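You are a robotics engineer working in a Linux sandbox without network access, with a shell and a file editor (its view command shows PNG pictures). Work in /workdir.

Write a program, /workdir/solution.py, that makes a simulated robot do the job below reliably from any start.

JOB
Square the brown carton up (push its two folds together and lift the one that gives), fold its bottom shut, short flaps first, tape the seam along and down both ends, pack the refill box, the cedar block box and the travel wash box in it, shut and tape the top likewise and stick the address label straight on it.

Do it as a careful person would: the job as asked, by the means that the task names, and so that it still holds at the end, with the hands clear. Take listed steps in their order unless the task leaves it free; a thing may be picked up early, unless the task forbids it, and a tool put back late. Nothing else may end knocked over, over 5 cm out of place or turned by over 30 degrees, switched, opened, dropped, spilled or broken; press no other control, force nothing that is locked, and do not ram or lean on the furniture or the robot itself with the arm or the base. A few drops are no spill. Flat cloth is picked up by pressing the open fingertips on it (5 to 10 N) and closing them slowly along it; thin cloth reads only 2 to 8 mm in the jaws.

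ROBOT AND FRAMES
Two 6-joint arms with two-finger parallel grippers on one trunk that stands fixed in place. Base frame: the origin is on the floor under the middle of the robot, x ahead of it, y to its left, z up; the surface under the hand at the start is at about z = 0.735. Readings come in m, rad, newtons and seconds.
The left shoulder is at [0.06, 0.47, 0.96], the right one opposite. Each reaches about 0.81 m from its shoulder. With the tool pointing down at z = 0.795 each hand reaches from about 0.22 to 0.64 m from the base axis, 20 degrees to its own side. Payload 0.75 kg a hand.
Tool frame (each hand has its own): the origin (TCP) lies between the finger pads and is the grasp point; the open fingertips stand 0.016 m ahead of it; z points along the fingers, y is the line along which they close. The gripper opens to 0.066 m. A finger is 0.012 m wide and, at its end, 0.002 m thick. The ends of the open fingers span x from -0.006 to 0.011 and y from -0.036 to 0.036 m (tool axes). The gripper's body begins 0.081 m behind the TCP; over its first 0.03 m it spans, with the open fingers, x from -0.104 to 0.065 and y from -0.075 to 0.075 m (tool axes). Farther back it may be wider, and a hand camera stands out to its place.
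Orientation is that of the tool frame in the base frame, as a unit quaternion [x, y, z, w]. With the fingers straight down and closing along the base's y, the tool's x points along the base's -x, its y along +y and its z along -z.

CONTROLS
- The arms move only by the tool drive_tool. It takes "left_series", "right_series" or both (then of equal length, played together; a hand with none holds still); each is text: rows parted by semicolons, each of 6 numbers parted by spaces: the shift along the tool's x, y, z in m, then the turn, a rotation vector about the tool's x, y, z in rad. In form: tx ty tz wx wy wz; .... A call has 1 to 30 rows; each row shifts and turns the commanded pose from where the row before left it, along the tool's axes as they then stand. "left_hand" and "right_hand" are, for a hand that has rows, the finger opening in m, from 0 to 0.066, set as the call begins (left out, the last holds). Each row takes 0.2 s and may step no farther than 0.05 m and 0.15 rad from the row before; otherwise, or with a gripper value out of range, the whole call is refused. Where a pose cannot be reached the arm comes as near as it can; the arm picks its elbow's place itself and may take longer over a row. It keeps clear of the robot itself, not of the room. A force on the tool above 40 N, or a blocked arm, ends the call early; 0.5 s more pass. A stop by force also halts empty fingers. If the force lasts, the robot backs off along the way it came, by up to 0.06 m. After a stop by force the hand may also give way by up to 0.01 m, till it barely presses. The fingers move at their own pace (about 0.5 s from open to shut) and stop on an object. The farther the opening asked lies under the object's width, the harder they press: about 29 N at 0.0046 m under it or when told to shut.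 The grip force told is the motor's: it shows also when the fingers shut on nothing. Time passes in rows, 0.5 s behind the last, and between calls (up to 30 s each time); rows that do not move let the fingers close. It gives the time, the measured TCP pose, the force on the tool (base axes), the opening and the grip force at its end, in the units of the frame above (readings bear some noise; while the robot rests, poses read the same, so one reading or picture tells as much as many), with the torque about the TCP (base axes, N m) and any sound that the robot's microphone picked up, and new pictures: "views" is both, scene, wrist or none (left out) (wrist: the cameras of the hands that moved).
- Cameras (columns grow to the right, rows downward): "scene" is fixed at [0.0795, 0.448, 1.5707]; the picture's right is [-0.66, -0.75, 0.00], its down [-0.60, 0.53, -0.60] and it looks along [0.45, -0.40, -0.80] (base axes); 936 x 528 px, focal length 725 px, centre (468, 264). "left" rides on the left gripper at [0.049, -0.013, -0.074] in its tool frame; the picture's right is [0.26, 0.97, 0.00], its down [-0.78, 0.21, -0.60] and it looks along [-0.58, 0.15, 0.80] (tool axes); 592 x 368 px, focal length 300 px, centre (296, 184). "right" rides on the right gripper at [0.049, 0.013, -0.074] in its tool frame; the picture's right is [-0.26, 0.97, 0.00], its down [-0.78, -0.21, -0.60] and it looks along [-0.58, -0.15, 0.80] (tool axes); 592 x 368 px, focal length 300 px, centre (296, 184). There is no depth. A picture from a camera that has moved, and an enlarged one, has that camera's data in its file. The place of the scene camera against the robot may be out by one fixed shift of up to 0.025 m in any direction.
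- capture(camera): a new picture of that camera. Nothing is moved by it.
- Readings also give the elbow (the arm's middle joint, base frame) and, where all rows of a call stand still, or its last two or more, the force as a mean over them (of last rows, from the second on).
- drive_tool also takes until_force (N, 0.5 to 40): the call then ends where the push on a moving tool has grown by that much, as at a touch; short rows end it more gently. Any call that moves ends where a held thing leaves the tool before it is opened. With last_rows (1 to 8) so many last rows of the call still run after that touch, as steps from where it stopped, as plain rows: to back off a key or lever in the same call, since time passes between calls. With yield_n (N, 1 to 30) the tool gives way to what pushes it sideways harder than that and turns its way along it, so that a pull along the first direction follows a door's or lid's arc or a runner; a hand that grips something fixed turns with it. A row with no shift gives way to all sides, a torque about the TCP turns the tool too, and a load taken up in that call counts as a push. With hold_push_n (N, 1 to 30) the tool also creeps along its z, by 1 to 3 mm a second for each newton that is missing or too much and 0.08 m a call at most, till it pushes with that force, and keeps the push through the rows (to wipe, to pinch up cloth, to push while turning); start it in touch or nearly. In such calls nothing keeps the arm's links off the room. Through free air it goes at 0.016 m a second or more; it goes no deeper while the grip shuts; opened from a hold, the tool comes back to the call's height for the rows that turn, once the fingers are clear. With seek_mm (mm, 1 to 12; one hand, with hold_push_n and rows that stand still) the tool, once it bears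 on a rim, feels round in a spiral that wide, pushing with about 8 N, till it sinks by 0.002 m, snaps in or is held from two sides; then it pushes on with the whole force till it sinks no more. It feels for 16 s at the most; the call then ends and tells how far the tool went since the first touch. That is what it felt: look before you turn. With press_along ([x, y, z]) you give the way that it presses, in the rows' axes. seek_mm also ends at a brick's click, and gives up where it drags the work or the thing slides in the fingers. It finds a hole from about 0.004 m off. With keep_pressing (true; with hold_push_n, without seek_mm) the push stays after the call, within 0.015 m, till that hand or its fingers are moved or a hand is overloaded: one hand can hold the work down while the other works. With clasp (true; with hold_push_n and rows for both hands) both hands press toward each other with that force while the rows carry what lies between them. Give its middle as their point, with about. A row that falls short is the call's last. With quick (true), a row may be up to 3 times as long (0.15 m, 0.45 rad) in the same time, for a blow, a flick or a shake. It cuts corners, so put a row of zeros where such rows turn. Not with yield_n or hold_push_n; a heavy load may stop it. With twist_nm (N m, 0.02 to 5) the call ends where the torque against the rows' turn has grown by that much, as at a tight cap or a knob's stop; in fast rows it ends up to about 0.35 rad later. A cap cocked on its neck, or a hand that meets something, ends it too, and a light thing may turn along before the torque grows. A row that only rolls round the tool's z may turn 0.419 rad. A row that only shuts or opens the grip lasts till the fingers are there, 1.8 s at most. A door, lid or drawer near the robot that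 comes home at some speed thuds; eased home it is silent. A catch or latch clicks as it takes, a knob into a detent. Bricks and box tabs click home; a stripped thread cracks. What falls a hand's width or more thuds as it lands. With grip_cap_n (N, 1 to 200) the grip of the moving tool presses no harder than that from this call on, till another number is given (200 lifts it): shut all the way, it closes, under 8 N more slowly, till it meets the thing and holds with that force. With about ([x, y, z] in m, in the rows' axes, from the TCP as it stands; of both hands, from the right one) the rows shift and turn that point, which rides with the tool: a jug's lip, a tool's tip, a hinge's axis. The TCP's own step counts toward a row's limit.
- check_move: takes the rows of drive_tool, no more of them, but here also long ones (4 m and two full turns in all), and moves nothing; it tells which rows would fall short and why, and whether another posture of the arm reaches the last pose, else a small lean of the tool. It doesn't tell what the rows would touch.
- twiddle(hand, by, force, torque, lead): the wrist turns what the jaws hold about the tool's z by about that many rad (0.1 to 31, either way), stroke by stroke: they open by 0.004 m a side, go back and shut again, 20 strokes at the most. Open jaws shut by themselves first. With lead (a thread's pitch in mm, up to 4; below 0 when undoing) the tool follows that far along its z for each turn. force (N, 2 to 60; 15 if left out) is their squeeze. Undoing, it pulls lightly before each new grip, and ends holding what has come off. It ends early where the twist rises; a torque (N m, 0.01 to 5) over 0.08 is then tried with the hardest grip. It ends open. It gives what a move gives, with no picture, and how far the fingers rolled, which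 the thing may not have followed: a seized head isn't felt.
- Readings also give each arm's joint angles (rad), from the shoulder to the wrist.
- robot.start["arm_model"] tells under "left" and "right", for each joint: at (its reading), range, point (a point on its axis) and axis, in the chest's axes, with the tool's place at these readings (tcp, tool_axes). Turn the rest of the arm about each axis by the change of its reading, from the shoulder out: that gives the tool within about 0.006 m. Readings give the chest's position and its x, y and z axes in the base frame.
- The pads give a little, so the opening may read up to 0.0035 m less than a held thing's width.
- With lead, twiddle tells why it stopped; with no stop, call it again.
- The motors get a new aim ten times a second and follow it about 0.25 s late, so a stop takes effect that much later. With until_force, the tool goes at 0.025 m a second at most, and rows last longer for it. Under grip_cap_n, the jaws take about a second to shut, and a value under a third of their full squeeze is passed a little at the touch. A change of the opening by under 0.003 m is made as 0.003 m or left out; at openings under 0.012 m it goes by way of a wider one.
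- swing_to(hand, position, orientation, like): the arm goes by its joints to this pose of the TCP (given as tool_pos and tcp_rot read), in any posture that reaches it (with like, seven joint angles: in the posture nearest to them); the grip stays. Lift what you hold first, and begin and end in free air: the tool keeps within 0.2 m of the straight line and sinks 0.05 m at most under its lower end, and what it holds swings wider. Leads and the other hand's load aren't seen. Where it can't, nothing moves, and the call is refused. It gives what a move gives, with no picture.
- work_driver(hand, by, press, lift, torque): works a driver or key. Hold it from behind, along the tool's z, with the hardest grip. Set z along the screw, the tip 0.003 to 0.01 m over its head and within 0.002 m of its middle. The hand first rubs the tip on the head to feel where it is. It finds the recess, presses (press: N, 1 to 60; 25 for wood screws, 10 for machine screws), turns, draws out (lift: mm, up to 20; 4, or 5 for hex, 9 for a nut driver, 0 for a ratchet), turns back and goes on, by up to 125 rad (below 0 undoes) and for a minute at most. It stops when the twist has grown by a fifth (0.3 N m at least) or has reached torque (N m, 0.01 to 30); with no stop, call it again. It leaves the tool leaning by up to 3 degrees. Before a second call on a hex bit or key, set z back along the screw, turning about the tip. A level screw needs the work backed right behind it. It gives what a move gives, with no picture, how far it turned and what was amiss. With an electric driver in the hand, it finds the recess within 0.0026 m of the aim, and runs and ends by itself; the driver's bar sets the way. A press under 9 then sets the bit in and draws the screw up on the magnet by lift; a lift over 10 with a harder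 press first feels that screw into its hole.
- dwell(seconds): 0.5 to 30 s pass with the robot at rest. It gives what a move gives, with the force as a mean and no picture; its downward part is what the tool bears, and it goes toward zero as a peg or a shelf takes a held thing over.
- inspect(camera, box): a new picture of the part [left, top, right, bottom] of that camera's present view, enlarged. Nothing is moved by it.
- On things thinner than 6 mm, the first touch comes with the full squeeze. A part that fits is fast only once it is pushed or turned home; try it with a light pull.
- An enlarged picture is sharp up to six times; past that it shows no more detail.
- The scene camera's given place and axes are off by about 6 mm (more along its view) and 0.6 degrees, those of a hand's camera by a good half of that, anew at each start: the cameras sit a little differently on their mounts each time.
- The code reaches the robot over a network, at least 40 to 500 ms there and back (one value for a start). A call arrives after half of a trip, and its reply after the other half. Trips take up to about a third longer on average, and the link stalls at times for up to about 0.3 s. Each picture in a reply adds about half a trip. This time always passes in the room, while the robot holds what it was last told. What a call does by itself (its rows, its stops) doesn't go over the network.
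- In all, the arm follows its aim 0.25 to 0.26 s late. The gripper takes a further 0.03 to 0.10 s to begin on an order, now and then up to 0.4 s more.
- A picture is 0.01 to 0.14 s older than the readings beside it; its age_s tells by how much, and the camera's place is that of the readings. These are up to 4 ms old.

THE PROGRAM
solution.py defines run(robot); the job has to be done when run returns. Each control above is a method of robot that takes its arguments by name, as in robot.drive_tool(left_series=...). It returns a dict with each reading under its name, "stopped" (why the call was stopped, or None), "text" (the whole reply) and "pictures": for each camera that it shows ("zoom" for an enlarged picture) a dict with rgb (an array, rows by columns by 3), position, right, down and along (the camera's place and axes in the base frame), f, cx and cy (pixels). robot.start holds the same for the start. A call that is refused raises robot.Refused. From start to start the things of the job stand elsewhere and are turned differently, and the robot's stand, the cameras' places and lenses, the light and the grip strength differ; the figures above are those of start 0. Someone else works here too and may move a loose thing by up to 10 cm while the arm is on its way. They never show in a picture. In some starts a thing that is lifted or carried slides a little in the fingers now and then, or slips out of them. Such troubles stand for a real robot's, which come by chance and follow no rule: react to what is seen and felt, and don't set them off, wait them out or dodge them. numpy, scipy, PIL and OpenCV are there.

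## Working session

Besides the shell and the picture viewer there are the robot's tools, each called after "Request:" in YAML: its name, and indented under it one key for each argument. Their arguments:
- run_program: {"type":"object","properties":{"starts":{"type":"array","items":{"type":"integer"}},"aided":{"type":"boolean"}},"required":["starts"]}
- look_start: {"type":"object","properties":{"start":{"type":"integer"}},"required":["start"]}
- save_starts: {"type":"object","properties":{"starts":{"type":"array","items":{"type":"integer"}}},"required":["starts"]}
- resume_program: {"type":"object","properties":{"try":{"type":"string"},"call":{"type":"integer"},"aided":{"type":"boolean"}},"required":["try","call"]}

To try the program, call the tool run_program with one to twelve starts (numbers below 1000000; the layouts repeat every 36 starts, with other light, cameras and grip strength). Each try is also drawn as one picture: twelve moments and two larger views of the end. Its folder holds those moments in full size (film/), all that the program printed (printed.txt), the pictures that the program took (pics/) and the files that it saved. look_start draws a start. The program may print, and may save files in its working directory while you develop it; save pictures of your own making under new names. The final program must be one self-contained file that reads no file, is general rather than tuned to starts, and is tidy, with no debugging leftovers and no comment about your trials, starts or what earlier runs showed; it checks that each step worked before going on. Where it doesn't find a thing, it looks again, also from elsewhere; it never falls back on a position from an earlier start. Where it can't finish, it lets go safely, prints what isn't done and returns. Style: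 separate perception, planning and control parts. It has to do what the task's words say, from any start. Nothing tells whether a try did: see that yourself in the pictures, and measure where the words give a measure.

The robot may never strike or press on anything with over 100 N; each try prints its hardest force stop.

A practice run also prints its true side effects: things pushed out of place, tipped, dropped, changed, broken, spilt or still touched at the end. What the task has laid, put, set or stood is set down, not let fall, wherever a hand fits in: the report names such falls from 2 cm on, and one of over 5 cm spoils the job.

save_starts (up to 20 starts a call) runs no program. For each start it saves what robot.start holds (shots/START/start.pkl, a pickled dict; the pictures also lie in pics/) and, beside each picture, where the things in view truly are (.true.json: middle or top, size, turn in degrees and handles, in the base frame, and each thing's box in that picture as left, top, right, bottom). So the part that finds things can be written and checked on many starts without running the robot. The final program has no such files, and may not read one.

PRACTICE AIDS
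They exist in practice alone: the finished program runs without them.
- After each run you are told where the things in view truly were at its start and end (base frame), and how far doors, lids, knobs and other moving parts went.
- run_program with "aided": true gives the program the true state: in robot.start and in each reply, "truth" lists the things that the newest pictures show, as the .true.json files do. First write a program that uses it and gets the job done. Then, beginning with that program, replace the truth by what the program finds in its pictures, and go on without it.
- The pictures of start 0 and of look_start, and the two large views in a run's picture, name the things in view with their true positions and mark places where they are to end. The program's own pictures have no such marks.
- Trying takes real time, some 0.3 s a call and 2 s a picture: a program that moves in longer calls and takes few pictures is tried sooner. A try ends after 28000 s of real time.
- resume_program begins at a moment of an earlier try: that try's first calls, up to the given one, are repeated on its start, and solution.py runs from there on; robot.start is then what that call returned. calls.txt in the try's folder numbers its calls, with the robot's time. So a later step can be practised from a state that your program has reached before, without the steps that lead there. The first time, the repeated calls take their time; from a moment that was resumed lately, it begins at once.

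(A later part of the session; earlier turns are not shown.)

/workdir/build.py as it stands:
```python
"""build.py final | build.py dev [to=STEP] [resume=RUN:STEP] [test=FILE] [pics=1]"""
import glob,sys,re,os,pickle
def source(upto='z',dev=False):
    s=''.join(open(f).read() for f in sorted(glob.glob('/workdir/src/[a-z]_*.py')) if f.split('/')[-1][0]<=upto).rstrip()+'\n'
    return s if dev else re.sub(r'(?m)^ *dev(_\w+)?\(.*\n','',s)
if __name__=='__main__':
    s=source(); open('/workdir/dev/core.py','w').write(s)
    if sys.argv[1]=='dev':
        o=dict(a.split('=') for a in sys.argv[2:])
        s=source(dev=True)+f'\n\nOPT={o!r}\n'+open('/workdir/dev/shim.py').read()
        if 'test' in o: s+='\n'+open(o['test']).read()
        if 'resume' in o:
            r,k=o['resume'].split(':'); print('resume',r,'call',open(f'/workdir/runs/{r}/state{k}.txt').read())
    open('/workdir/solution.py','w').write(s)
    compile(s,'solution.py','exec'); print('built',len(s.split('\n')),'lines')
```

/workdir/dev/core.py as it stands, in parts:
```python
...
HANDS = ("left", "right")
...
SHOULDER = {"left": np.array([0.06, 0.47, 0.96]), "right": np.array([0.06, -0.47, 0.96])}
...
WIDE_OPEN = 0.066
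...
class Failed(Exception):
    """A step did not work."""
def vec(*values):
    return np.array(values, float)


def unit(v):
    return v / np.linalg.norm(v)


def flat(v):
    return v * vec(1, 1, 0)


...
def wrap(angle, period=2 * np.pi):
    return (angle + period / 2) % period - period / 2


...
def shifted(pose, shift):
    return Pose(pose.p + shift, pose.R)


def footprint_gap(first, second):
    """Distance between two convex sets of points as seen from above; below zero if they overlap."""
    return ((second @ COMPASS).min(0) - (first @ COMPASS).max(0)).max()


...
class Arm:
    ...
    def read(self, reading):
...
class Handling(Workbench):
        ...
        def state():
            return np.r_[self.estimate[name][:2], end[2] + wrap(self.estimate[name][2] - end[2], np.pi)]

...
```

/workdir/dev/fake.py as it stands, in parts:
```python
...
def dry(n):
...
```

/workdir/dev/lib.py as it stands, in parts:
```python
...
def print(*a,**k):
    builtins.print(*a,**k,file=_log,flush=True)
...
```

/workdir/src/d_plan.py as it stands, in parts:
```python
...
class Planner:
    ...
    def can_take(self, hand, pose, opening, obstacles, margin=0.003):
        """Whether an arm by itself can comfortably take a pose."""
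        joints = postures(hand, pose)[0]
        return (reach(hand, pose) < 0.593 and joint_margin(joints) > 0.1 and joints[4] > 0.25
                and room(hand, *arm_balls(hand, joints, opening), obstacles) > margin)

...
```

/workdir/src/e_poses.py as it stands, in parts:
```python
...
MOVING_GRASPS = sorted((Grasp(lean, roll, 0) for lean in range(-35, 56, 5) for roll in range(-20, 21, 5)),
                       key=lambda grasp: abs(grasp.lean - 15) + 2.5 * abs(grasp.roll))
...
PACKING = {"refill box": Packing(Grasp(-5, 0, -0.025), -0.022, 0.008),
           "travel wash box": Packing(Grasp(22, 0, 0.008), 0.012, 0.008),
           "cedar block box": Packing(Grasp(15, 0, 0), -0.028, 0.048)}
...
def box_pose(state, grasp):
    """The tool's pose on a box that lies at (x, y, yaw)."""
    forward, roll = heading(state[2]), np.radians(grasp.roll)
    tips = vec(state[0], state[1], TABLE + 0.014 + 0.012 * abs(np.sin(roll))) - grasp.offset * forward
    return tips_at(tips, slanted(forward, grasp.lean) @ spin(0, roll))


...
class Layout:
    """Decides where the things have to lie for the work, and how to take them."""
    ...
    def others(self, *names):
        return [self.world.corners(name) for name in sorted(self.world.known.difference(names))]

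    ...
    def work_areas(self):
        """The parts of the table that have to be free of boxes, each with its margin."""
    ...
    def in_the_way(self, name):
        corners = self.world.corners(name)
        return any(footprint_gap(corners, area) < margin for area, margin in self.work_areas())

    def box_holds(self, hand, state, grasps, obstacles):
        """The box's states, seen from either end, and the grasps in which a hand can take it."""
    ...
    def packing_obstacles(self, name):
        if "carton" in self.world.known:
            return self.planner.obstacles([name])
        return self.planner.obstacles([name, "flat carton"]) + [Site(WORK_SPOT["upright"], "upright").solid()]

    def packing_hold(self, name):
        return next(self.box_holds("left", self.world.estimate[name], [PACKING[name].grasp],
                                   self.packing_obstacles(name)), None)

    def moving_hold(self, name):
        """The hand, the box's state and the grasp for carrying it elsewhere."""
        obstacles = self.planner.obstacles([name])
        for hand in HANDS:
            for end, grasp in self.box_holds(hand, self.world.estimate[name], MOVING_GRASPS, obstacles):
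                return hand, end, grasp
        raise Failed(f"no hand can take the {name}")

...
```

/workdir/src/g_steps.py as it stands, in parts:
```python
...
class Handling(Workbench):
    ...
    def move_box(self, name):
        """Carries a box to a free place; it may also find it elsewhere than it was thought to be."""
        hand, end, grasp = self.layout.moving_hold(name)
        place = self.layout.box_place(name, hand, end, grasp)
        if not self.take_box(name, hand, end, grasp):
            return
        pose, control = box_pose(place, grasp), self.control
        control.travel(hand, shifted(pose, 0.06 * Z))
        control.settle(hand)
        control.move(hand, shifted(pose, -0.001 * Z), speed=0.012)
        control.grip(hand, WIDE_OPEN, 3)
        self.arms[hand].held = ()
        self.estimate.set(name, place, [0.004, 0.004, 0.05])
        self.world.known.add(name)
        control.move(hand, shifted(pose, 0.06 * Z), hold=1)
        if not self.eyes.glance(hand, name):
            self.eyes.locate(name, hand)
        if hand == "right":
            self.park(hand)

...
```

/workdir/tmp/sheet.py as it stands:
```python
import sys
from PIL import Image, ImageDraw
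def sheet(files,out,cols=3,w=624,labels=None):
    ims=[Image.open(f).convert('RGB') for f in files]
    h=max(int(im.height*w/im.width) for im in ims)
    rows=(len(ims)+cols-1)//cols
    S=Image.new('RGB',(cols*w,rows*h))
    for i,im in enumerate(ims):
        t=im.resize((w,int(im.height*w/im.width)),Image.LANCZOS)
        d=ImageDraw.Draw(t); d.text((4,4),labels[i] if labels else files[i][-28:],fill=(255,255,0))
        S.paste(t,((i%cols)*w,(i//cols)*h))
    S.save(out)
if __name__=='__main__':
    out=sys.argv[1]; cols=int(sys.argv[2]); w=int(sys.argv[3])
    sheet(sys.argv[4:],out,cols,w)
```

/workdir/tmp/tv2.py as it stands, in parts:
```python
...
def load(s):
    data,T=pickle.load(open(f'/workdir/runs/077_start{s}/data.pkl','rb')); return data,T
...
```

```bash
cd /workdir && python3 dev/fake.py 4 7 && python3 - <<'E'
import pickle
T=pickle.load(open('tmp/truth0.pkl','rb'))
for n in range(36):
    t=T[n]; print(n,' | '.join(f"{k[:5]} {t[k]['centre'][0]:.2f} {t[k]['centre'][1]:.2f} {t[k]['yaw']:.0f}" if k in t and 'centre' in t[k] else k[:5]+' ?' for k in ('brown carton','red tape gun','address label','refill box','cedar block box','travel wash box')))
E
```

```text
4 FAILED make room for the carton there is no free place for the travel wash box 
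4 calls 35 t 59 cpu 2 
7 FAILED make room for the carton the boxes could not be moved out of the way 
7 calls 125 t 153 cpu 2 
0 brown 0.45 0.08 -119 | red t 0.41 -0.30 -75 | addre 0.60 -0.31 -113 | refil ? | cedar 0.50 0.31 7 | trave 0.69 0.30 102
1 brown 0.41 0.11 -59 | red t 0.43 -0.35 -72 | addre 0.61 -0.29 -104 | refil 0.33 0.33 2 | cedar 0.45 0.41 69 | trave 0.59 0.25 -179
2 brown 0.35 0.11 -89 | red t 0.40 -0.31 -75 | addre 0.63 -0.29 -125 | refil 0.56 0.39 -79 | cedar 0.61 0.09 36 | trave 0.43 0.31 -75
3 brown 0.47 -0.03 -88 | red t ? | addre 0.56 -0.40 -96 | refil 0.30 0.24 87 | cedar 0.45 0.15 -60 | trave 0.45 0.29 74
4 brown 0.34 -0.01 -67 | red t 0.35 -0.44 -69 | addre 0.59 -0.39 -115 | refil 0.39 0.21 -78 | cedar 0.58 0.22 -126 | trave 0.61 -0.08 91
5 brown 0.41 -0.02 -72 | red t 0.43 -0.44 -49 | addre 0.66 -0.40 -69 | refil 0.39 0.37 20 | cedar 0.53 0.17 64 | trave 0.32 0.20 141
6 brown 0.35 0.11 -103 | red t ? | addre 0.51 -0.29 -91 | refil 0.29 0.40 -87 | cedar 0.54 0.26 95 | trave 0.43 0.38 159
7 brown 0.45 -0.02 -115 | red t ? | addre 0.68 -0.37 -81 | refil 0.34 0.26 -158 | cedar 0.55 0.17 -77 | trave 0.47 0.32 -28
8 brown 0.34 0.10 -100 | red t 0.34 -0.35 -72 | addre 0.61 -0.27 -63 | refil 0.40 0.30 -101 | cedar 0.50 0.46 78 | trave 0.59 0.26 100
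9 brown 0.39 0.05 -93 | red t 0.38 -0.39 -73 | addre 0.55 -0.34 -88 | refil 0.44 0.25 175 | cedar 0.43 0.44 134 | trave 0.32 0.28 150
10 brown 0.37 0.17 -100 | red t 0.34 -0.34 -73 | addre 0.51 -0.23 -106 | refil 0.34 0.42 -104 | cedar 0.53 0.40 35 | trave 0.57 0.25 -93
11 brown 0.37 0.10 -70 | red t ? | addre 0.62 -0.34 -60 | refil 0.39 0.40 19 | cedar 0.41 0.32 179 | trave 0.51 0.40 124
12 brown 0.39 0.07 -90 | red t 0.33 -0.37 -70 | addre 0.52 -0.33 -90 | refil 0.48 0.29 -103 | cedar 0.59 0.22 50 | trave 0.58 0.01 -69
13 brown 0.42 0.03 -83 | red t 0.38 -0.37 -62 | addre 0.59 -0.34 -63 | refil 0.40 0.25 75 | cedar 0.43 0.39 76 | trave 0.58 0.21 111
14 brown 0.47 0.08 -105 | red t 0.50 -0.30 -56 | addre 0.70 -0.27 -88 | refil 0.68 0.35 -62 | cedar ? | trave 0.45 0.28 -38
15 brown 0.44 0.04 -82 | red t 0.46 -0.35 -70 | addre 0.64 -0.24 -109 | refil 0.40 0.35 -91 | cedar 0.57 0.41 44 | trave 0.68 0.27 127
16 brown 0.36 0.06 -78 | red t 0.40 -0.36 -84 | addre 0.57 -0.35 -53 | refil 0.48 0.32 -13 | cedar 0.31 0.23 3 | trave 0.58 0.05 112
17 brown 0.30 0.05 -84 | red t ? | addre 0.60 -0.31 -102 | refil 0.43 0.26 22 | cedar 0.30 0.31 74 | trave 0.52 0.12 171
18 brown 0.43 0.07 -91 | red t 0.40 -0.39 -76 | addre 0.58 -0.29 -67 | refil 0.34 0.24 161 | cedar 0.47 0.24 98 | trave 0.54 0.35 81
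19 brown 0.37 0.00 -66 | red t 0.43 -0.41 -79 | addre 0.60 -0.40 -74 | refil 0.35 0.31 -72 | cedar 0.45 0.32 -54 | trave 0.59 0.02 -86
20 brown 0.39 0.12 -90 | red t 0.33 -0.32 -70 | addre 0.52 -0.28 -90 | refil 0.32 0.38 137 | cedar 0.61 0.18 -20 | trave 0.54 0.28 -118
21 brown 0.42 -0.01 -104 | red t 0.39 -0.46 -74 | addre 0.61 -0.37 -115 | refil 0.33 0.35 114 | cedar ? | trave 0.51 0.26 -119
22 brown 0.43 0.12 -90 | red t 0.38 -0.32 -70 | addre 0.56 -0.28 -90 | refil 0.37 0.32 138 | cedar 0.65 0.12 172 | trave 0.58 0.30 95
23 brown 0.43 0.02 -90 | red t 0.38 -0.42 -70 | addre 0.56 -0.38 -90 | refil 0.34 0.32 57 | cedar 0.55 0.27 53 | trave 0.63 0.13 5
24 brown 0.44 0.16 -76 | red t ? | addre 0.69 -0.31 -96 | refil 0.53 0.37 18 | cedar 0.63 0.27 57 | trave 0.68 0.14 135
25 brown 0.40 0.05 -79 | red t 0.49 -0.40 -61 | addre 0.69 -0.38 -86 | refil 0.39 0.32 71 | cedar 0.67 0.18 -178 | trave 0.49 0.26 68
26 brown 0.43 0.12 -90 | red t 0.38 -0.32 -70 | addre 0.56 -0.28 -90 | refil 0.34 0.38 -164 | cedar 0.65 0.31 152 | trave 0.65 0.15 -96
27 brown 0.45 -0.06 -102 | red t 0.40 -0.50 -74 | addre 0.58 -0.44 -118 | refil 0.37 0.17 107 | cedar 0.61 0.13 90 | trave 0.50 0.16 -44
28 brown 0.39 0.16 -83 | red t 0.38 -0.33 -75 | addre 0.62 -0.28 -62 | refil 0.33 0.40 -58 | cedar 0.59 0.28 25 | trave 0.48 0.41 -122
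29 brown 0.50 0.02 -112 | red t 0.38 -0.43 -70 | addre 0.57 -0.32 -93 | refil 0.42 0.36 -174 | cedar 0.36 0.22 99 | trave 0.60 0.29 93
30 brown 0.45 -0.07 -94 | red t ? | addre 0.57 -0.46 -94 | refil 0.33 0.12 147 | cedar 0.36 0.24 106 | trave 0.54 0.11 121
31 brown 0.42 0.08 -79 | red t 0.45 -0.36 -68 | addre 0.64 -0.30 -61 | refil 0.33 0.32 174 | cedar 0.61 0.15 161 | trave 0.57 0.33 -96
32 brown 0.32 0.06 -68 | red t 0.35 -0.35 -75 | addre 0.51 -0.38 -77 | refil 0.31 0.41 -79 | cedar 0.60 0.28 175 | trave 0.56 0.07 167
33 brown 0.39 0.01 -76 | red t 0.39 -0.41 -73 | addre 0.58 -0.32 -60 | refil 0.34 0.21 -179 | cedar 0.48 0.30 27 | trave 0.58 0.28 -88
34 brown 0.43 0.07 -90 | red t ? | addre 0.56 -0.33 -90 | refil 0.35 0.35 -59 | cedar 0.48 0.38 119 | trave 0.63 0.30 154
35 brown 0.41 0.07 -79 | red t 0.41 -0.41 -86 | addre 0.59 -0.39 -113 | refil ? | cedar 0.47 0.26 -144 | trave 0.60 0.09 94
```

```bash
cd /workdir && mkdir -p bak && cp -r src bak/src_a && cat tmp/lay2.py | head -30 && cat > tmp/dbg.py <<'E'
import sys; sys.argv=['x','999']
src=open('/workdir/dev/fake.py').read().rsplit('for n in (map',1)[0]; exec(src)
ob=Layout.box_place
def bp(s,name,hand,state,grasp):
    print('  box_place',name,hand,state.round(2),grasp,'inway',s.in_the_way(name),'hold',s.packing_hold(name) is not None)
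    r=ob(s,name,hand,state,grasp); print('    ->',r.round(2)); return r
Layout.box_place=bp
dry(7); dry(4)
E
python3 tmp/dbg.py
```

```text
import sys,pickle; sys.path.insert(0,'/workdir'); import build; exec(build.source('f'))
np.set_printoptions(precision=3,suppress=True,linewidth=200)
T=pickle.load(open('/workdir/tmp/truth0.pkl','rb'))
TN={'flat carton':'brown carton','leaflet':'carton leaflet','gun':'red tape gun','label':'address label'}
def setup(n):
    w=World(); st=pickle.load(open(f'/workdir/shots/{n}/start.pkl','rb'))
    for k in REGIONS:
        t=T[n].get(TN.get(k,k))
        if t and 'centre' in t: w.estimate.set(k,[*t['centre'][:2],np.radians(t['yaw']+90*(k=='label'))],[.002]*3); w.known.add(k)
    w.sought=set()
    arms={h:Arm(h,w,st) for h in HANDS}
    for h in HANDS: arms[h].motors=postures(h,PARKED[h])[0]
    return w,arms,Planner(w,arms)
def chk(pl,h,P,op,ignore=(),flip=0):
    pl.arms[h].opening=op; q=postures(h,P)[flip]
    return int(reach(h,P)*1000),float(round(joint_margin(q),2)),float(round(q[4],2)),int(room(h,*arm_balls(h,q,op),pl.obstacles(ignore))*1000)
  box_place travel wash box left [ 0.47  0.32 -0.49] Grasp(lean=15, roll=0, offset=0) inway False hold False
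    -> [ 0.48  0.32 -0.52]
  box_place travel wash box left [ 0.48  0.32 -0.52] Grasp(lean=15, roll=0, offset=0) inway False hold False
    -> [ 0.48  0.32 -0.52]
  box_place travel wash box left [ 0.48  0.32 -0.52] Grasp(lean=15, roll=0, offset=0) inway False hold False
    -> [ 0.48  0.32 -0.52]
  box_place travel wash box left [ 0.48  0.32 -0.52] Grasp(lean=15, roll=0, offset=0) inway False hold False
    -> [ 0.48  0.32 -0.52]
  box_place travel wash box left [ 0.48  0.32 -0.52] Grasp(lean=15, roll=0, offset=0) inway False hold False
    -> [ 0.48  0.32 -0.52]
  box_place travel wash box left [ 0.48  0.32 -0.52] Grasp(lean=15, roll=0, offset=0) inway False hold False
    -> [ 0.48  0.32 -0.52]
  box_place travel wash box left [ 0.48  0.32 -0.52] Grasp(lean=15, roll=0, offset=0) inway False hold False
    -> [ 0.48  0.32 -0.52]
  box_place travel wash box left [ 0.48  0.32 -0.52] Grasp(lean=15, roll=0, offset=0) inway False hold False
    -> [ 0.48  0.32 -0.52]
  box_place travel wash box left [ 0.48  0.32 -0.52] Grasp(lean=15, roll=0, offset=0) inway False hold False
    -> [ 0.48  0.32 -0.52]
  box_place travel wash box left [ 0.48  0.32 -0.52] Grasp(lean=15, roll=0, offset=0) inway False hold False
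    -> [ 0.48  0.32 -0.52]
7 FAILED make room for the carton the boxes could not be moved out of the way 
7 calls 125 t 153 cpu 2 
  box_place refill box left [ 0.38  0.21 -1.36] Grasp(lean=15, roll=0, offset=0) inway True hold True
    -> [ 0.38  0.3  -1.31]
  box_place travel wash box right [ 0.61 -0.08  1.59] Grasp(lean=25, roll=15, offset=0) inway False hold False
4 FAILED make room for the carton there is no free place for the travel wash box 
4 calls 35 t 59 cpu 2 
```

```bash
cd /workdir && python3 - <<'E'
import re
p='src/e_poses.py'; s=open(p).read()
a=s.index('    def moving_hold(self, name):')
s=s[:a]+'''    def box_move(self, name):
        """The hand, the box's state, the grasp and the new place for carrying a box elsewhere."""
        obstacles = self.planner.obstacles([name])
        for hand in HANDS:
            holds = list(self.box_holds(hand, self.world.estimate[name], MOVING_GRASPS, obstacles))
            for end, grasp in holds[::len(holds) // 10 + 1]:
                place = self.box_place(name, hand, end, grasp)
                if place is not None:
                    return hand, end, grasp, place
        raise Failed(f"there is no way to move the {name}")

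    def box_place(self, name, hand, state, grasp):
        """A free place for a box: one to pack it from, or one to pass it on to the left hand."""
        obstacles, box = self.planner.obstacles([name]), self.world.things[name]
        if hand == "left":
            areas = self.work_areas() + [(corners, 0.04) for corners in self.others(name, "flat carton")]
            next_grasps, next_obstacles = [PACKING[name].grasp], self.packing_obstacles(name)
        else:
            areas = [(corners, 0.005) for corners in self.others(name)]
            next_grasps, next_obstacles = MOVING_GRASPS[::3], obstacles
        places = [vec(*place) for place in itertools.product(
            np.arange(0.3, 0.61, 0.02), np.arange(-0.1, 0.51, 0.02), np.radians(np.arange(-120, 121, 15)))]
        for place in sorted(places, key=lambda place: np.linalg.norm(place[:2] - state[:2])
                            + 0.05 * abs(wrap(place[2] - state[2]))):
            corners, outward = box.corners(place), unit(flat(place - SHOULDER["left"]))
            if (corners[:, 0].min() > 0.26
                    and all(footprint_gap(corners, area) > margin + 0.015 for area, margin in areas)
                    and all(self.planner.can_take(hand, shifted(box_pose(place, grasp), lift * Z), WIDE_OPEN, obstacles)
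                            for lift in (0, 0.06))
                    and all(any(self.box_holds("left", place + spare * outward, next_grasps, next_obstacles))
                            for spare in (0.015, -0.015))):
                return place
        return None

'''
open(p,'w').write(s)
p='src/g_steps.py'; s=open(p).read()
s=s.replace('''        hand, end, grasp = self.layout.moving_hold(name)
        place = self.layout.box_place(name, hand, end, grasp)
''','''        hand, end, grasp, place = self.layout.box_move(name)
''')
open(p,'w').write(s)
E
sed -i 's/r.round(2)/r/' tmp/dbg.py; python3 tmp/dbg.py
```

```text
  box_place travel wash box left [ 0.47  0.32 -0.49] Grasp(lean=15, roll=0, offset=0) inway False hold False
    -> [ 0.48        0.32       -0.78539816]
  box_place cedar block box left [ 0.55  0.17 -1.34] Grasp(lean=15, roll=0, offset=0) inway True hold True
    -> [ 0.58        0.2        -1.30899694]
7 calls 92 t 148 cpu 2 
  box_place refill box left [ 0.38  0.21 -1.36] Grasp(lean=15, roll=0, offset=0) inway True hold True
    -> [ 0.38        0.3        -1.30899694]
  box_place travel wash box right [ 0.61 -0.08  1.59] Grasp(lean=25, roll=15, offset=0) inway False hold False
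    -> None
  box_place travel wash box right [ 0.61 -0.08  1.59] Grasp(lean=30, roll=15, offset=0) inway False hold False
    -> [5.60000000e-01 1.38777878e-17 1.57079633e+00]
  box_place travel wash box left [0.56 0.   4.71] Grasp(lean=30, roll=-15, offset=0) inway True hold False
    -> [ 0.5         0.32       -1.83259571]
4 calls 102 t 172 cpu 4 
```

```bash
cd /workdir && python3 build.py dev
```

```text
built 1890 lines
```

Request:
run_program:
  starts: [26,3,0,4]
  aided: true

```text
start 26: the program ran to its end; ended at 247 s after 175 calls; force stops 0; side effects: none; picture: runs/078_start26/film.png
truly, at the start (base frame, m): brown carton middle [0.435, 0.12, 0.737], turned -90.0 degrees; refill box middle [0.344, 0.383, 0.755], turned -164.0 degrees; brown carton inside top [0.375, 0.12, 0.813], turned -90.0 degrees; cedar block box middle [0.652, 0.31, 0.75], turned 152.0 degrees; travel wash box middle [0.649, 0.154, 0.752], turned -96.0 degrees; address label middle [0.565, -0.275, 0.81], turned -90.0 degrees; brown carton back bottom flap middle [0.331, -0.03, 0.746], turned to 0.0 degrees (shut 90.0, open 0.0); brown carton back wall middle [0.435, -0.03, 0.746], turned to 178.0 degrees (shut 90.0, open 0.0); brown carton front bottom flap middle [0.331, 0.12, 0.737], turned to 0.0 degrees (shut 90.0, open 0.0); brown carton left bottom flap middle [0.335, 0.155, 0.743], turned to 0.0 degrees (shut 90.0, open 0.0); brown carton back top flap middle [0.539, -0.03, 0.746], turned to 0.0 degrees (shut 90.0, open 0.0); brown carton left wall middle [0.435, 0.155, 0.743], turned to 2.0 degrees (shut 90.0, open 0.0); red tape gun middle [0.383, -0.316, 0.764], turned -70.0 degrees; brown carton left top flap middle [0.535, 0.155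, 0.743], turned to 0.0 degrees (shut 90.0, open 0.0); brown carton front top flap middle [0.539, 0.12, 0.737], turned to 0.0 degrees (shut 90.0, open 0.0); label feeder middle [0.591, -0.275, 0.772], turned -90.0 degrees
truly, at the end (base frame, m): brown carton middle [0.384, 0.005, 0.737], turned -104.0 degrees; refill box middle [0.344, 0.383, 0.755], turned -164.0 degrees; cedar block box middle [0.652, 0.31, 0.75], turned 152.0 degrees; travel wash box middle [0.527, 0.317, 0.752], turned -86.0 degrees; address label middle [0.565, -0.275, 0.81], turned -90.0 degrees; brown carton back bottom flap middle [0.264, -0.043, 0.869], turned to 1.5 degrees (shut 90.0, open 0.0); brown carton left bottom flap middle [0.305, 0.101, 0.804], turned to -0.1 degrees (shut 90.0, open 0.0); brown carton front bottom flap middle [0.283, 0.03, 0.737], turned to 1.0 degrees (shut 90.0, open 0.0); brown carton right bottom flap middle [0.25, -0.116, 0.802], turned to -0.7 degrees (shut 90.0, open 0.0); brown carton back wall middle [0.365, -0.069, 0.87], turned to 120.4 degrees (shut 90.0, open 0.0); brown carton left wall middle [0.402, 0.076, 0.804], turned to 59.6 degrees (shut 90.0, open 0.0); brown carton right wall middle [0.347, -0.14, 0.802], turned to 59.6 degrees (shut 90.0, open 0.0); brown carton back top flap middle [0.466, -0.094, 0.87], turned to 0.0 degrees (shut 90.0, open 0.0); brown carton left top flap middle [0.499, 0.052, 0.804], turned to 0.0 degrees (shut 90.0, open 0.0); brown carton front top flap middle [0.484, -0.021, 0.737], turned to 0.0 degrees (shut 90.0, open 0.0); brown carton right top flap middle [0.444, -0.165, 0.802], turned to -0.0 degrees (shut 90.0, open 0.0)
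truly, parts that move: brown carton back bottom flap turns from 90 (shut) to 0 (open) degrees: 0 at the start, 0 to 8.2 on the way, 1.5 at the end; brown carton back wall turns from 90 (shut) to 0 (open) degrees: 178 at the start, 45 to 178 on the way, 120.4 at the end; brown carton front bottom flap turns from 90 (shut) to 0 (open) degrees: 0 at the start, 0 to 5.8 on the way, 1 at the end; brown carton left bottom flap turns from 90 (shut) to 0 (open) degrees: 0 at the start, -0.1 to 0 on the way, -0.1 at the end; brown carton back top flap turns from 90 (shut) to 0 (open) degrees: 0 at the start, 0 to 0 on the way, 0 at the end; brown carton left wall turns from 90 (shut) to 0 (open) degrees: 2 at the start, 2 to 135 on the way, 59.6 at the end; brown carton left top flap turns from 90 (shut) to 0 (open) degrees: 0 at the start, 0 to 0 on the way, 0 at the end; brown carton front top flap turns from 90 (shut) to 0 (open) degrees: 0 at the start, 0 to 0 on the way, 0 at the end
FAILED 3 stand the carton bottom up Failed("the carton's flap could not be taken")

start 3: the program ran to its end; ended at 247 s after 170 calls; force stops 0; side effects: none; picture: runs/078_start3/film.png
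truly, at the start (base frame, m): brown carton middle [0.467, -0.033, 0.737], turned -88.0 degrees; refill box middle [0.303, 0.239, 0.755], turned 87.0 degrees; brown carton inside top [0.407, -0.036, 0.813], turned -88.0 degrees; cedar block box middle [0.451, 0.149, 0.75], turned -60.0 degrees; travel wash box middle [0.451, 0.295, 0.752], turned 74.0 degrees; address label middle [0.555, -0.4, 0.81], turned -96.0 degrees; brown carton back bottom flap middle [0.369, -0.187, 0.746], turned to 0.0 degrees (shut 90.0, open 0.0); brown carton front bottom flap middle [0.363, -0.037, 0.737], turned to 0.0 degrees (shut 90.0, open 0.0); brown carton left bottom flap middle [0.366, -0.002, 0.743], turned to 0.0 degrees (shut 90.0, open 0.0); brown carton back wall middle [0.473, -0.183, 0.746], turned to 178.0 degrees (shut 90.0, open 0.0); brown carton left wall middle [0.466, 0.002, 0.743], turned to 2.0 degrees (shut 90.0, open 0.0); brown carton back top flap middle [0.576, -0.179, 0.746], turned to 0.0 degrees (shut 90.0, open 0.0); brown carton front top flap middle [0.571, -0.03, 0.737], turned to 0.0 degrees (shut 90.0, open 0.0); brown carton left top flap middle [0.565, 0.005, 0.743], turned to 0.0 degrees (shut 90.0, open 0.0)
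truly, at the end (base frame, m): brown carton middle [0.383, -0.041, 0.737], turned -115.0 degrees; refill box middle [0.303, 0.239, 0.755], turned 87.0 degrees; cedar block box middle [0.559, 0.214, 0.75], turned -60.0 degrees; travel wash box middle [0.451, 0.295, 0.752], turned 74.0 degrees; address label middle [0.555, -0.4, 0.81], turned -96.0 degrees; brown carton back bottom flap middle [0.255, -0.069, 0.867], turned to 0.9 degrees (shut 90.0, open 0.0); brown carton right bottom flap middle [0.228, -0.136, 0.801], turned to -0.7 degrees (shut 90.0, open 0.0); brown carton left bottom flap middle [0.324, 0.067, 0.803], turned to -0.5 degrees (shut 90.0, open 0.0); brown carton back wall middle [0.349, -0.113, 0.868], turned to 122.1 degrees (shut 90.0, open 0.0); brown carton front bottom flap middle [0.289, 0.003, 0.737], turned to 0.8 degrees (shut 90.0, open 0.0); brown carton right wall middle [0.318, -0.178, 0.801], turned to 57.9 degrees (shut 90.0, open 0.0); brown carton left wall middle [0.414, 0.024, 0.803], turned to 57.9 degrees (shut 90.0, open 0.0); brown carton back top flap middle [0.443, -0.158, 0.868], turned to 0.1 degrees (shut 90.0, open 0.0); brown carton right top flap middle [0.409, -0.221, 0.801], turned to -0.0 degrees (shut 90.0, open 0.0); brown carton left top flap middle [0.504, -0.019, 0.803], turned to 0.0 degrees (shut 90.0, open 0.0); red tape gun middle [0.386, -0.456, 0.764], turned -72.0 degrees
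truly, parts that move: brown carton back bottom flap turns from 90 (shut) to 0 (open) degrees: 0 at the start, 0 to 8.1 on the way, 0.9 at the end; brown carton front bottom flap turns from 90 (shut) to 0 (open) degrees: 0 at the start, 0 to 6 on the way, 0.8 at the end; brown carton left bottom flap turns from 90 (shut) to 0 (open) degrees: 0 at the start, -0.5 to 0 on the way, -0.5 at the end; brown carton back wall turns from 90 (shut) to 0 (open) degrees: 178 at the start, 45 to 178 on the way, 122.1 at the end; brown carton left wall turns from 90 (shut) to 0 (open) degrees: 2 at the start, 2 to 135 on the way, 57.9 at the end; brown carton back top flap turns from 90 (shut) to 0 (open) degrees: 0 at the start, 0 to 0.1 on the way, 0.1 at the end; brown carton front top flap turns from 90 (shut) to 0 (open) degrees: 0 at the start, 0 to 0.1 on the way, 0.1 at the end; brown carton left top flap turns from 90 (shut) to 0 (open) degrees: 0 at the start, 0 to 0 on the way, 0 at the end
FAILED 3 stand the carton bottom up Failed('the left arm did not get where it was sent')

start 0: the program ran to its end; ended at 263 s after 184 calls; force stops 0; side effects: none; picture: runs/078_start0/film.png
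truly, at the start (base frame, m): brown carton middle [0.451, 0.082, 0.737], turned -119.0 degrees; brown carton inside top [0.398, 0.11, 0.814], turned -119.0 degrees; cedar block box middle [0.499, 0.309, 0.75], turned 7.0 degrees; travel wash box middle [0.688, 0.302, 0.752], turned 102.0 degrees; address label middle [0.596, -0.307, 0.81], turned -113.0 degrees; brown carton left bottom flap middle [0.38, 0.161, 0.744], turned to 0.0 degrees (shut 90.0, open 0.0); brown carton back wall middle [0.379, -0.05, 0.746], turned to 178.0 degrees (shut 90.0, open 0.0); brown carton back bottom flap middle [0.288, 0.0, 0.746], turned to 0.0 degrees (shut 90.0, open 0.0); brown carton front bottom flap middle [0.36, 0.132, 0.737], turned to 0.0 degrees (shut 90.0, open 0.0); brown carton left wall middle [0.468, 0.113, 0.744], turned to 2.0 degrees (shut 90.0, open 0.0); brown carton back top flap middle [0.47, -0.099, 0.746], turned to 0.0 degrees (shut 90.0, open 0.0); brown carton front top flap middle [0.542, 0.032, 0.737], turned to 0.0 degrees (shut 90.0, open 0.0); brown carton left top flap middle [0.555, 0.065, 0.744], turned to 0.0 degrees (shut 90.0, open 0.0); red tape gun middle [0.407, -0.3, 0.764], turned -75.0 degrees; carton leaflet middle [0.747, 0.006, 0.868], turned -93.0 degrees
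truly, at the end (base frame, m): brown carton middle [0.441, 0.024, 0.737], turned -99.0 degrees; refill box middle [0.324, 0.322, 0.755], turned -74.0 degrees; brown carton inside top [0.383, 0.033, 0.814], turned -99.0 degrees; cedar block box middle [0.508, 0.317, 0.75], turned -15.0 degrees; travel wash box middle [0.604, 0.394, 0.752], turned 119.0 degrees; address label middle [0.596, -0.307, 0.81], turned -113.0 degrees; brown carton left bottom flap middle [0.348, 0.075, 0.744], turned to 0.0 degrees (shut 90.0, open 0.0); brown carton front bottom flap middle [0.339, 0.041, 0.737], turned to 0.0 degrees (shut 90.0, open 0.0); red tape gun middle [0.38, -0.322, 0.764], turned -62.0 degrees; brown carton left wall middle [0.447, 0.059, 0.744], turned to 2.0 degrees (shut 90.0, open 0.0)
truly, parts that move: brown carton left bottom flap turns from 90 (shut) to 0 (open) degrees: 0 at the start, 0 to 0 on the way, 0 at the end; brown carton back wall turns from 90 (shut) to 0 (open) degrees: 178 at the start, 178 to 178 on the way, 178 at the end; brown carton back bottom flap turns from 90 (shut) to 0 (open) degrees: 0 at the start, 0 to 0.4 on the way, 0.4 at the end; brown carton front bottom flap turns from 90 (shut) to 0 (open) degrees: 0 at the start, 0 to 0 on the way, 0 at the end; brown carton left wall turns from 90 (shut) to 0 (open) degrees: 2 at the start, 2 to 2 on the way, 2 at the end; brown carton back top flap turns from 90 (shut) to 0 (open) degrees: 0 at the start, 0 to 0 on the way, 0 at the end; brown carton front top flap turns from 90 (shut) to 0 (open) degrees: 0 at the start, 0 to 0 on the way, 0 at the end; brown carton left top flap turns from 90 (shut) to 0 (open) degrees: 0 at the start, 0 to 0 on the way, 0 at the end
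FAILED 3 stand the carton bottom up Failed('the carton is not to be found')

start 4: the program ran to its end; ended at 312 s after 212 calls; force stops 0; side effects: none; picture: runs/078_start4/film.png
truly, at the start (base frame, m): brown carton middle [0.343, -0.009, 0.737], turned -67.0 degrees; refill box middle [0.385, 0.213, 0.755], turned -78.0 degrees; brown carton inside top [0.288, -0.033, 0.813], turned -67.0 degrees; cedar block box middle [0.576, 0.217, 0.75], turned -126.0 degrees; travel wash box middle [0.606, -0.084, 0.752], turned 91.0 degrees; address label middle [0.592, -0.392, 0.81], turned -115.0 degrees; brown carton left top flap middle [0.421, 0.062, 0.743], turned to 0.0 degrees (shut 90.0, open 0.0); brown carton front top flap middle [0.438, 0.031, 0.737], turned to 0.0 degrees (shut 90.0, open 0.0); brown carton left wall middle [0.329, 0.023, 0.743], turned to 2.0 degrees (shut 90.0, open 0.0); brown carton back wall middle [0.402, -0.147, 0.746], turned to 178.0 degrees (shut 90.0, open 0.0); brown carton back bottom flap middle [0.306, -0.188, 0.746], turned to 0.0 degrees (shut 90.0, open 0.0); brown carton back top flap middle [0.497, -0.106, 0.746], turned to 0.0 degrees (shut 90.0, open 0.0); brown carton left bottom flap middle [0.237, -0.017, 0.743], turned to 0.0 degrees (shut 90.0, open 0.0); brown carton front bottom flap middle [0.247, -0.05, 0.737], turned to 0.0 degrees (shut 90.0, open 0.0); red tape gun middle [0.348, -0.438, 0.764], turned -69.0 degrees; label feeder middle [0.616, -0.403, 0.772], turned -115.0 degrees
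truly, at the end (base frame, m): brown carton middle [0.409, 0.031, 0.737], turned -83.0 degrees; refill box middle [0.384, 0.299, 0.755], turned -75.0 degrees; brown carton inside top [0.35, 0.024, 0.813], turned -83.0 degrees; cedar block box middle [0.576, 0.217, 0.75], turned -126.0 degrees; travel wash box middle [0.486, 0.323, 0.752], turned 107.0 degrees; address label middle [0.592, -0.392, 0.81], turned -115.0 degrees; brown carton left bottom flap middle [0.305, 0.054, 0.743], turned to 0.0 degrees (shut 90.0, open 0.0); red tape gun middle [0.348, -0.438, 0.764], turned -69.0 degrees; brown carton front bottom flap middle [0.306, 0.019, 0.737], turned to 0.0 degrees (shut 90.0, open 0.0); brown carton left wall middle [0.404, 0.066, 0.743], turned to 2.0 degrees (shut 90.0, open 0.0); brown carton left top flap middle [0.504, 0.078, 0.743], turned to 0.0 degrees (shut 90.0, open 0.0)
truly, parts that move: brown carton left top flap turns from 90 (shut) to 0 (open) degrees: 0 at the start, 0 to 0 on the way, 0 at the end; brown carton front top flap turns from 90 (shut) to 0 (open) degrees: 0 at the start, 0 to 0 on the way, 0 at the end; brown carton left wall turns from 90 (shut) to 0 (open) degrees: 2 at the start, 2 to 2 on the way, 2 at the end; brown carton back wall turns from 90 (shut) to 0 (open) degrees: 178 at the start, 178 to 178 on the way, 178 at the end; brown carton back bottom flap turns from 90 (shut) to 0 (open) degrees: 0 at the start, 0 to 0 on the way, 0 at the end; brown carton back top flap turns from 90 (shut) to 0 (open) degrees: 0 at the start, 0 to 0 on the way, 0 at the end; brown carton left bottom flap turns from 90 (shut) to 0 (open) degrees: 0 at the start, 0 to 0 on the way, 0 at the end; brown carton front bottom flap turns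 from 90 (shut) to 0 (open) degrees: 0 at the start, 0 to 0 on the way, 0 at the end
FAILED 3 stand the carton bottom up Failed('the carton is not to be found')
```

```bash
cd /workdir && cat runs/078_start26/log.txt | cut -c1-200; echo; tail -n 42 runs/078_start0/log.txt | cut -c1-200
```

```text
0   see s fla 0.98(-7 -5 1) lea 1.00 gun? 0.82 lab 1.00(-3 -4 0) ref 0.82(-8 -7 -0) tra 0.64(2 -5 1) ced 0.73(-9 -4 0)
6   see r gun 0.82(3 -1 1) lab 1.00(-2 -1 0)
9   see r gun 0.77(6 2 0) lab 1.00(3 1 0)
12   see r fla 0.86(-4 1 1) lea 0.93 lab 1.00(-1 3 0)
15   see r fla 0.98(-3 2 1) lea 1.00 gun 0.59(5 2 1) lab 0.98(1 4 1)
18   see r fla 0.98(-3 3 1) lea 0.92 gun 0.90(4 3 1)
22   see l fla 0.97(-3 3 1) ref 0.87(-4 1 0)
25   see l fla 1.00 lea 0.95 tra* 0.68(25 1 -13)
28   see l fla 0.98 gun 0.93(4 3 1) lab 0.63(1 5 1) tra?*** 0.45
31   see l lea 0.96 tra?** 0.49 ced 0.66(-6 5 0)
34   see l fla 0.99 gun 0.90(4 3 1) lab 0.98(2 5 1) tra** 0.56(25 3 -2)
36   see s fla 1.00 lea 1.00 gun 0.84(4 3 1) lab 1.00(2 5 1) ref 0.83(-4 2 0) tra* 0.64(6 4 1) ced 0.73(-5 5 1)
=== 0 find the things done: call 36 t 60 cpu 12
39   see r gun 0.73(7 4 1)
45 gun 21.7 [0.7 1.7 1.0] 
54   see r gun 0.84(8 4 1)
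58   see l tra 1.00(1 4 1)
64 box travel wash box 20 -20 0 46.1 [2.0 0.0 2.4] [-5.3 -0.7 -2.2] 
72   see l tra 0.91(-4 2 -0)
=== 1 make room for the carton done: call 72 t 116 cpu 1
75   see l none ['flat carton']
78   see l fla 0.97(-2 4 1)
81   see l none ['flat carton']
86   see r fla 0.95(0 5 1)
97 table 0.3 2.0 
102 pressed 367.5 [-109.4 -0.3 0.5] [258.0 0.4 0.7] 
104 push 14 -0.4 [-109.3 0.2 0.5] [255.2 0.9 42.9] 
105 push 18 2.4 [-108.6 1.2 0.5] [253.0 0.1 43.1] 
106 push 22 4.2 [-108.0 1.5 0.5] [251.4 0.4 45.2] 
108 open 30 [2.6 2.3 -0.1] [-1.9 7.1 3.6] C[0.437, 0.105, 0.737] y-91 t0 lw=32
110 open 60 [-0.9 -3.0 2.4] [-2.7 5.9 3.9] C[0.434, 0.044, 0.738] y-91 t1 lw=64
112 open 85 [-1.9 -2.9 1.7] [-2.4 3.0 0.4] C[0.434, -0.018, 0.739] y-91 t1 lw=88
114 open 96 [-2.6 -5.5 3.6] [-2.7 1.0 -0.2] C[0.433, -0.034, 0.739] y-91 t1 lw=99
118 over [6.7 -0.2 16.0] C[0.438, -0.017, 0.737] y-91 t0 lw=135
124   see l car 0.82(-2 7 0) [84  0  0  0  0]
=== 2 square the carton up done: call 124 t 188 cpu 1
127   see l car? 0.03
130   see l car* 0.65(-87 22 1) [83  0  0  0  0]
133   see l car 0.67(-81 23 1) [83  0  0  0  0]
   !! 137 left hand out of reach, approached as far as the arm can: row 3 (row 3: the arm would meet the robot's body; short by 0.011 m and 0.0 rad)
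139 pinch 0.0 19.9 C[0.384, 0.005, 0.737] y-104 t0 bbf=2 fbf=1 lw=60 rbf=-1
145   see l car 0.72(-79 30 0) [82  0  0  0  0]
   !! 148 left hand out of reach, approached as far as the arm can: row 3 (row 3: the arm would meet the robot's body; short by 0.013 m and 0.0 rad)
150 pinch 0.0 19.7 C[0.384, 0.005, 0.737] y-104 t0 bbf=2 fbf=1 lw=60 rbf=-1
156   see l car 0.69(-76 36 -1) [80  0  0  0  0]
   !! 160 left hand out of reach, approached as far as the arm can: row 3 (row 3: the arm would meet the robot's body; short by 0.008 m and 0.0 rad)
162 pinch 0.0 20.4 C[0.384, 0.005, 0.737] y-104 t0 bbf=2 fbf=1 lw=60 rbf=-1
168   see l car 0.71(-74 41 -2) [78  0  0  0  0]
   !! 171 left hand out of reach, approached as far as the arm can: row 2 (row 2: the arm would meet the robot's body; short by 0.006 m and 0.0 rad)
173 pinch 0.0 19.3 C[0.384, 0.005, 0.737] y-104 t0 bbf=2 fbf=1 lw=60 rbf=-1
FAILED 3 stand the carton bottom up Failed("the carton's flap could not be taken") 

39   see r gun 0.76(2 2 0)
43 gun 21.8 [2.1 0.6 -0.4] 
52   see r gun 0.86(3 1 0)
56   see l ced 0.99(-8 3 0)
61 box cedar block box 15 0 0 49.1 [-0.6 0.6 -1.3] [0.4 1.9 4.4] 
67   see l ced 1.00(-6 3 1)
70   see l tra 0.80(-8 5 1)
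74 box travel wash box 15 -10 0 44.9 [-0.4 -0.1 -2.0] [2.6 -0.4 6.1] 
82   see l tra 0.99(-5 4 2)
=== 1 make room for the carton done: call 82 t 123 cpu 1
85   see l fla 0.85(-4 3 1)
91   see r fla 0.64(-4 2 1)
103 drag [3.0 -3.8 340.8] 12.0 11.7 [0.4 4.3 -0.4] [-5.4 3.6 0.1] 
106   see l fla 0.95(-2 4 1)
107   see r fla 0.88(0 4 1)
110   see l fla 0.88(0 3 1)
116   see r fla 0.91(0 5 1)
129 table -1.3 12.0 
134 pressed 328.3 [-84.3 -10.6 1.2] [243.3 -9.5 3.0] 
136 push 14 15.3 [-74.6 -12.8 3.9] [232.0 -13.1 47.5] 
138 open 30 [-14.0 -28.4 6.2] [-9.4 19.4 4.7] C[0.44, 0.037, 0.739] y-97 t1 lw=2
140 open 60 [-12.3 -24.9 9.3] [-11.6 14.2 -1.0] C[0.441, 0.034, 0.737] y-97 t0 lw=2
142 open 85 [-5.2 -12.9 8.8] [-8.0 9.1 -2.1] C[0.442, 0.026, 0.737] y-99 t0 lw=2
144 open 96 [-5.6 -13.8 9.4] [-10.2 1.1 -11.8] C[0.442, 0.023, 0.737] y-99 t0 lw=2
148 over [-4.0 -2.8 -8.0] C[0.441, 0.024, 0.737] y-99 t0 lw=2
154   see l car? 0.09
155   see s car?*** 0.39
158   see l car 0.62(-37 -18 2) [92  0  0  0  0]
=== 2 square the carton up done: call 158 t 216 cpu 3
161   see l car? 0.00
164   see l car?* 0.20
165   see s car?*** 0.42
168   see l car?** 0.43
169   see s car? 0.26
172   see l car?*** 0.52
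173   see s car? 0.31
176   see l car?*** 0.87
177   see s none ['carton']
180   see l car?*** 0.49
181   see s car 0.81(-98 9 2) [106   0   0   0   0]
184   see l car?*** 0.41
FAILED 3 stand the carton bottom up Failed('the carton is not to be found') 
```

```bash
cd /workdir && ls runs/078_start26/fits runs/078_start26/film | tr '\n' ' '; sed -n '120,130p' runs/078_start26/calls.txt | cut -c1-200; python3 tmp/sheet.py tmp/s1.png 3 592 runs/078_start26/fits/0124* runs/078_start26/fits/0127* runs/078_start26/fits/0130* runs/078_start0/fits/0116* runs/078_start26/fits/0081* runs/078_start26/fits/0086*; tail -n 32 runs/078_start3/log.txt | cut -c1-200;  tail -n 50 runs/078_start4/log.txt | head -36| cut -c1-200
```

```text
runs/078_start26/film: 00_0s.png 01_25s.png 02_44s.png 03_60s.png 04_82s.png 05_109s.png 06_128s.png 07_159s.png 08_167s.png 09_206s.png 10_221s.png 11_247s.png  runs/078_start26/fits: 0000_scene.jpg 0006_right.jpg 0009_right.jpg 0012_right.jpg 0015_right.jpg 0018_right.jpg 0022_left.jpg 0025_left.jpg 0028_left.jpg 0031_left.jpg 0034_left.jpg 0036_scene.jpg 0039_right.jpg 0054_right.jpg 0058_left.jpg 0072_left.jpg 0078_left.jpg 0086_right.jpg 0124_left.jpg 0127_left.jpg 0130_left.jpg 0133_left.jpg 0145_left.jpg 0156_left.jpg 0168_left.jpg 120 181.7 s drive_tool
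121 185.2 s drive_tool
122 186.8 s drive_tool
123 187.7 s drive_tool
124 187.8 s capture
125 194.1 s drive_tool
126 194.9 s drive_tool
127 195.1 s capture
128 197.5 s drive_tool
129 198.4 s drive_tool
130 198.6 s capture
89   see l none ['flat carton']
95   see r fla 0.94(5 2 1)
107 table -1.9 1.5 
112 pressed 372.3 [-111.3 0.6 -1.0] [260.9 1.0 0.5] 
114 push 14 -0.3 [-110.8 0.2 -1.2] [258.1 0.9 41.5] 
115 push 18 3.5 [-108.3 -1.1 -0.7] [256.8 0.4 42.3] 
116 push 22 4.2 [-107.6 0.0 -0.7] [256.3 2.9 45.4] 
118 open 30 [2.9 3.1 0.9] [-2.8 2.3 0.4] C[0.472, 0.005, 0.738] y-92 t1 lw=30
120 open 60 [-0.9 -5.2 4.3] [-3.8 3.4 6.1] C[0.468, -0.06, 0.74] y-92 t2 lw=67
122 open 85 [2.0 -2.5 4.2] [-4.4 0.2 0.8] C[0.468, -0.119, 0.74] y-93 t2 lw=89
124 open 96 [-2.0 -6.2 4.7] [-3.9 -3.0 0.2] C[0.466, -0.134, 0.741] y-92 t2 lw=100
128 over [4.5 -3.0 15.6] C[0.474, -0.117, 0.737] y-90 t0 lw=135
134   see l car 0.94(3 6 1) [85  0  0  0  0]
=== 2 square the carton up done: call 134 t 189 cpu 2
137   see l car? 0.02
140   see l car?*** 0.22
141   see s car?*** 0.16
144   see l car?*** 0.34
145   see s car?*** 0.49
148   see l car?*** 0.53
149   see s car?*** 0.77
152   see l car* 0.99(2 4 -0) [61  0  0  0  0]
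   !! 153 left hand out of reach, approached as far as the arm can: row 25 (row 25: the arm would meet the robot's body; short by 0.01 m and 0.017 rad)
157   see l car 1.00(2 -11 -2) [61  0  0  0  0]
   !! 159 left hand out of reach, approached as far as the arm can: row 1 (row 1: the arm would meet the robot's body; short by 0.017 m and 0.035 rad)
   !! 160 left hand out of reach, approached as far as the arm can: row 1 (row 1: the arm would meet the robot's body; short by 0.017 m and 0.017 rad)
   !! 161 left hand out of reach, approached as far as the arm can: row 1 (row 1: the arm would meet the robot's body; short by 0.032 m and 0.017 rad)
162 pinch 0.0 20.7 C[0.383, -0.041, 0.737] y-115 t0 bbf=1 fbf=1 lw=58 rbf=-1
   !! 166 left hand out of reach, approached as far as the arm can: row 2 (row 2: the arm would meet the robot's body; short by 0.006 m and 0.0 rad)
   !! 168 left hand out of reach, approached as far as the arm can: row 1 (row 1: the arm would meet the robot's body; short by 0.006 m and 0.0 rad)
   !! 170 left hand out of reach, approached as far as the arm can: row 1 (row 1: the arm would meet the robot's body; short by 0.004 m and 0.0 rad)
FAILED 3 stand the carton bottom up Failed('the left arm did not get where it was sent') 
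56   see r tra 0.73(-3 -5 0)
63 box travel wash box 20 20 0 46.2 [-1.6 1.4 4.1] [0.9 -2.5 -10.8] 
71   see r tra 0.71(-2 -7 1)
75   see l tra 1.00(-5 -6 0)
82 box travel wash box 40 -10 0 44.7 [-0.6 0.3 0.9] [-3.0 0.8 -10.6] 
89   see l tra 1.00(-5 0 -0)
=== 1 make room for the carton done: call 89 t 138 cpu 4
92   see l fla 0.88(-8 -1 -0)
96   see r none ['flat carton']
99   see r fla 0.90(-7 -2 -0)
102   see r none ['flat carton']
115 drag [64.1 41.0 -290.0] 8.5 12.1 [-8.0 -4.2 -0.4] [-0.8 -3.6 -0.5] 
118   see l fla 0.93(-5 -1 -1)
119   see r none ['flat carton']
122   see l fla 0.93(-5 -2 -1)
125   see l fla 0.94(-6 -1 -1)
131   see r fla 0.85(-6 -1 -0)
138 table 9.2 8.2 
143 pressed 331.6 [-94.9 -9.9 3.7] [236.7 -5.2 2.3] 
145 push 14 16.0 [-88.5 -13.6 5.3] [223.7 -10.9 46.0] 
147 open 30 [-6.4 -21.1 9.4] [-13.6 23.8 1.8] C[0.409, 0.03, 0.737] y-83 t0 lw=2
149 open 60 [-8.4 -18.7 10.9] [-12.8 18.5 -0.3] C[0.409, 0.03, 0.737] y-83 t0 lw=2
151 open 85 [-5.4 -11.3 7.3] [-7.9 11.3 -0.5] C[0.409, 0.03, 0.737] y-83 t0 lw=2
153 open 96 [-3.8 -10.2 8.0] [-9.7 4.7 -10.2] C[0.409, 0.03, 0.737] y-83 t0 lw=2
157 over [-3.8 -1.3 -6.0] C[0.409, 0.031, 0.737] y-83 t0 lw=2
163   see l car? 0.15
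164   see s car?*** 0.44
167   see l car* 0.78(-19 -6 1) [76  0  0  0  0]
=== 2 square the carton up done: call 167 t 235 cpu 4
170   see l car? 0.01
173   see l car?** 0.23
174   see s none ['carton']
177   see l car?** 0.41
178   see s car?** 0.31
181   see l car?*** 0.35
182   see s car?*** 0.40Traceback (most recent call last):
  File "/workdir/tmp/sheet.py", line 15, in <module>
    sheet(sys.argv[4:],out,cols,w)
    ~~~~~^^^^^^^^^^^^^^^^^^^^^^^^^
  File "/workdir/tmp/sheet.py", line 4, in sheet
    ims=[Image.open(f).convert('RGB') for f in files]
         ~~~~~~~~~~^^^
    fp = builtins.open(filename, "rb")
FileNotFoundError: [Errno 2] No such file or directory: 'runs/078_start26/fits/0081*'
```

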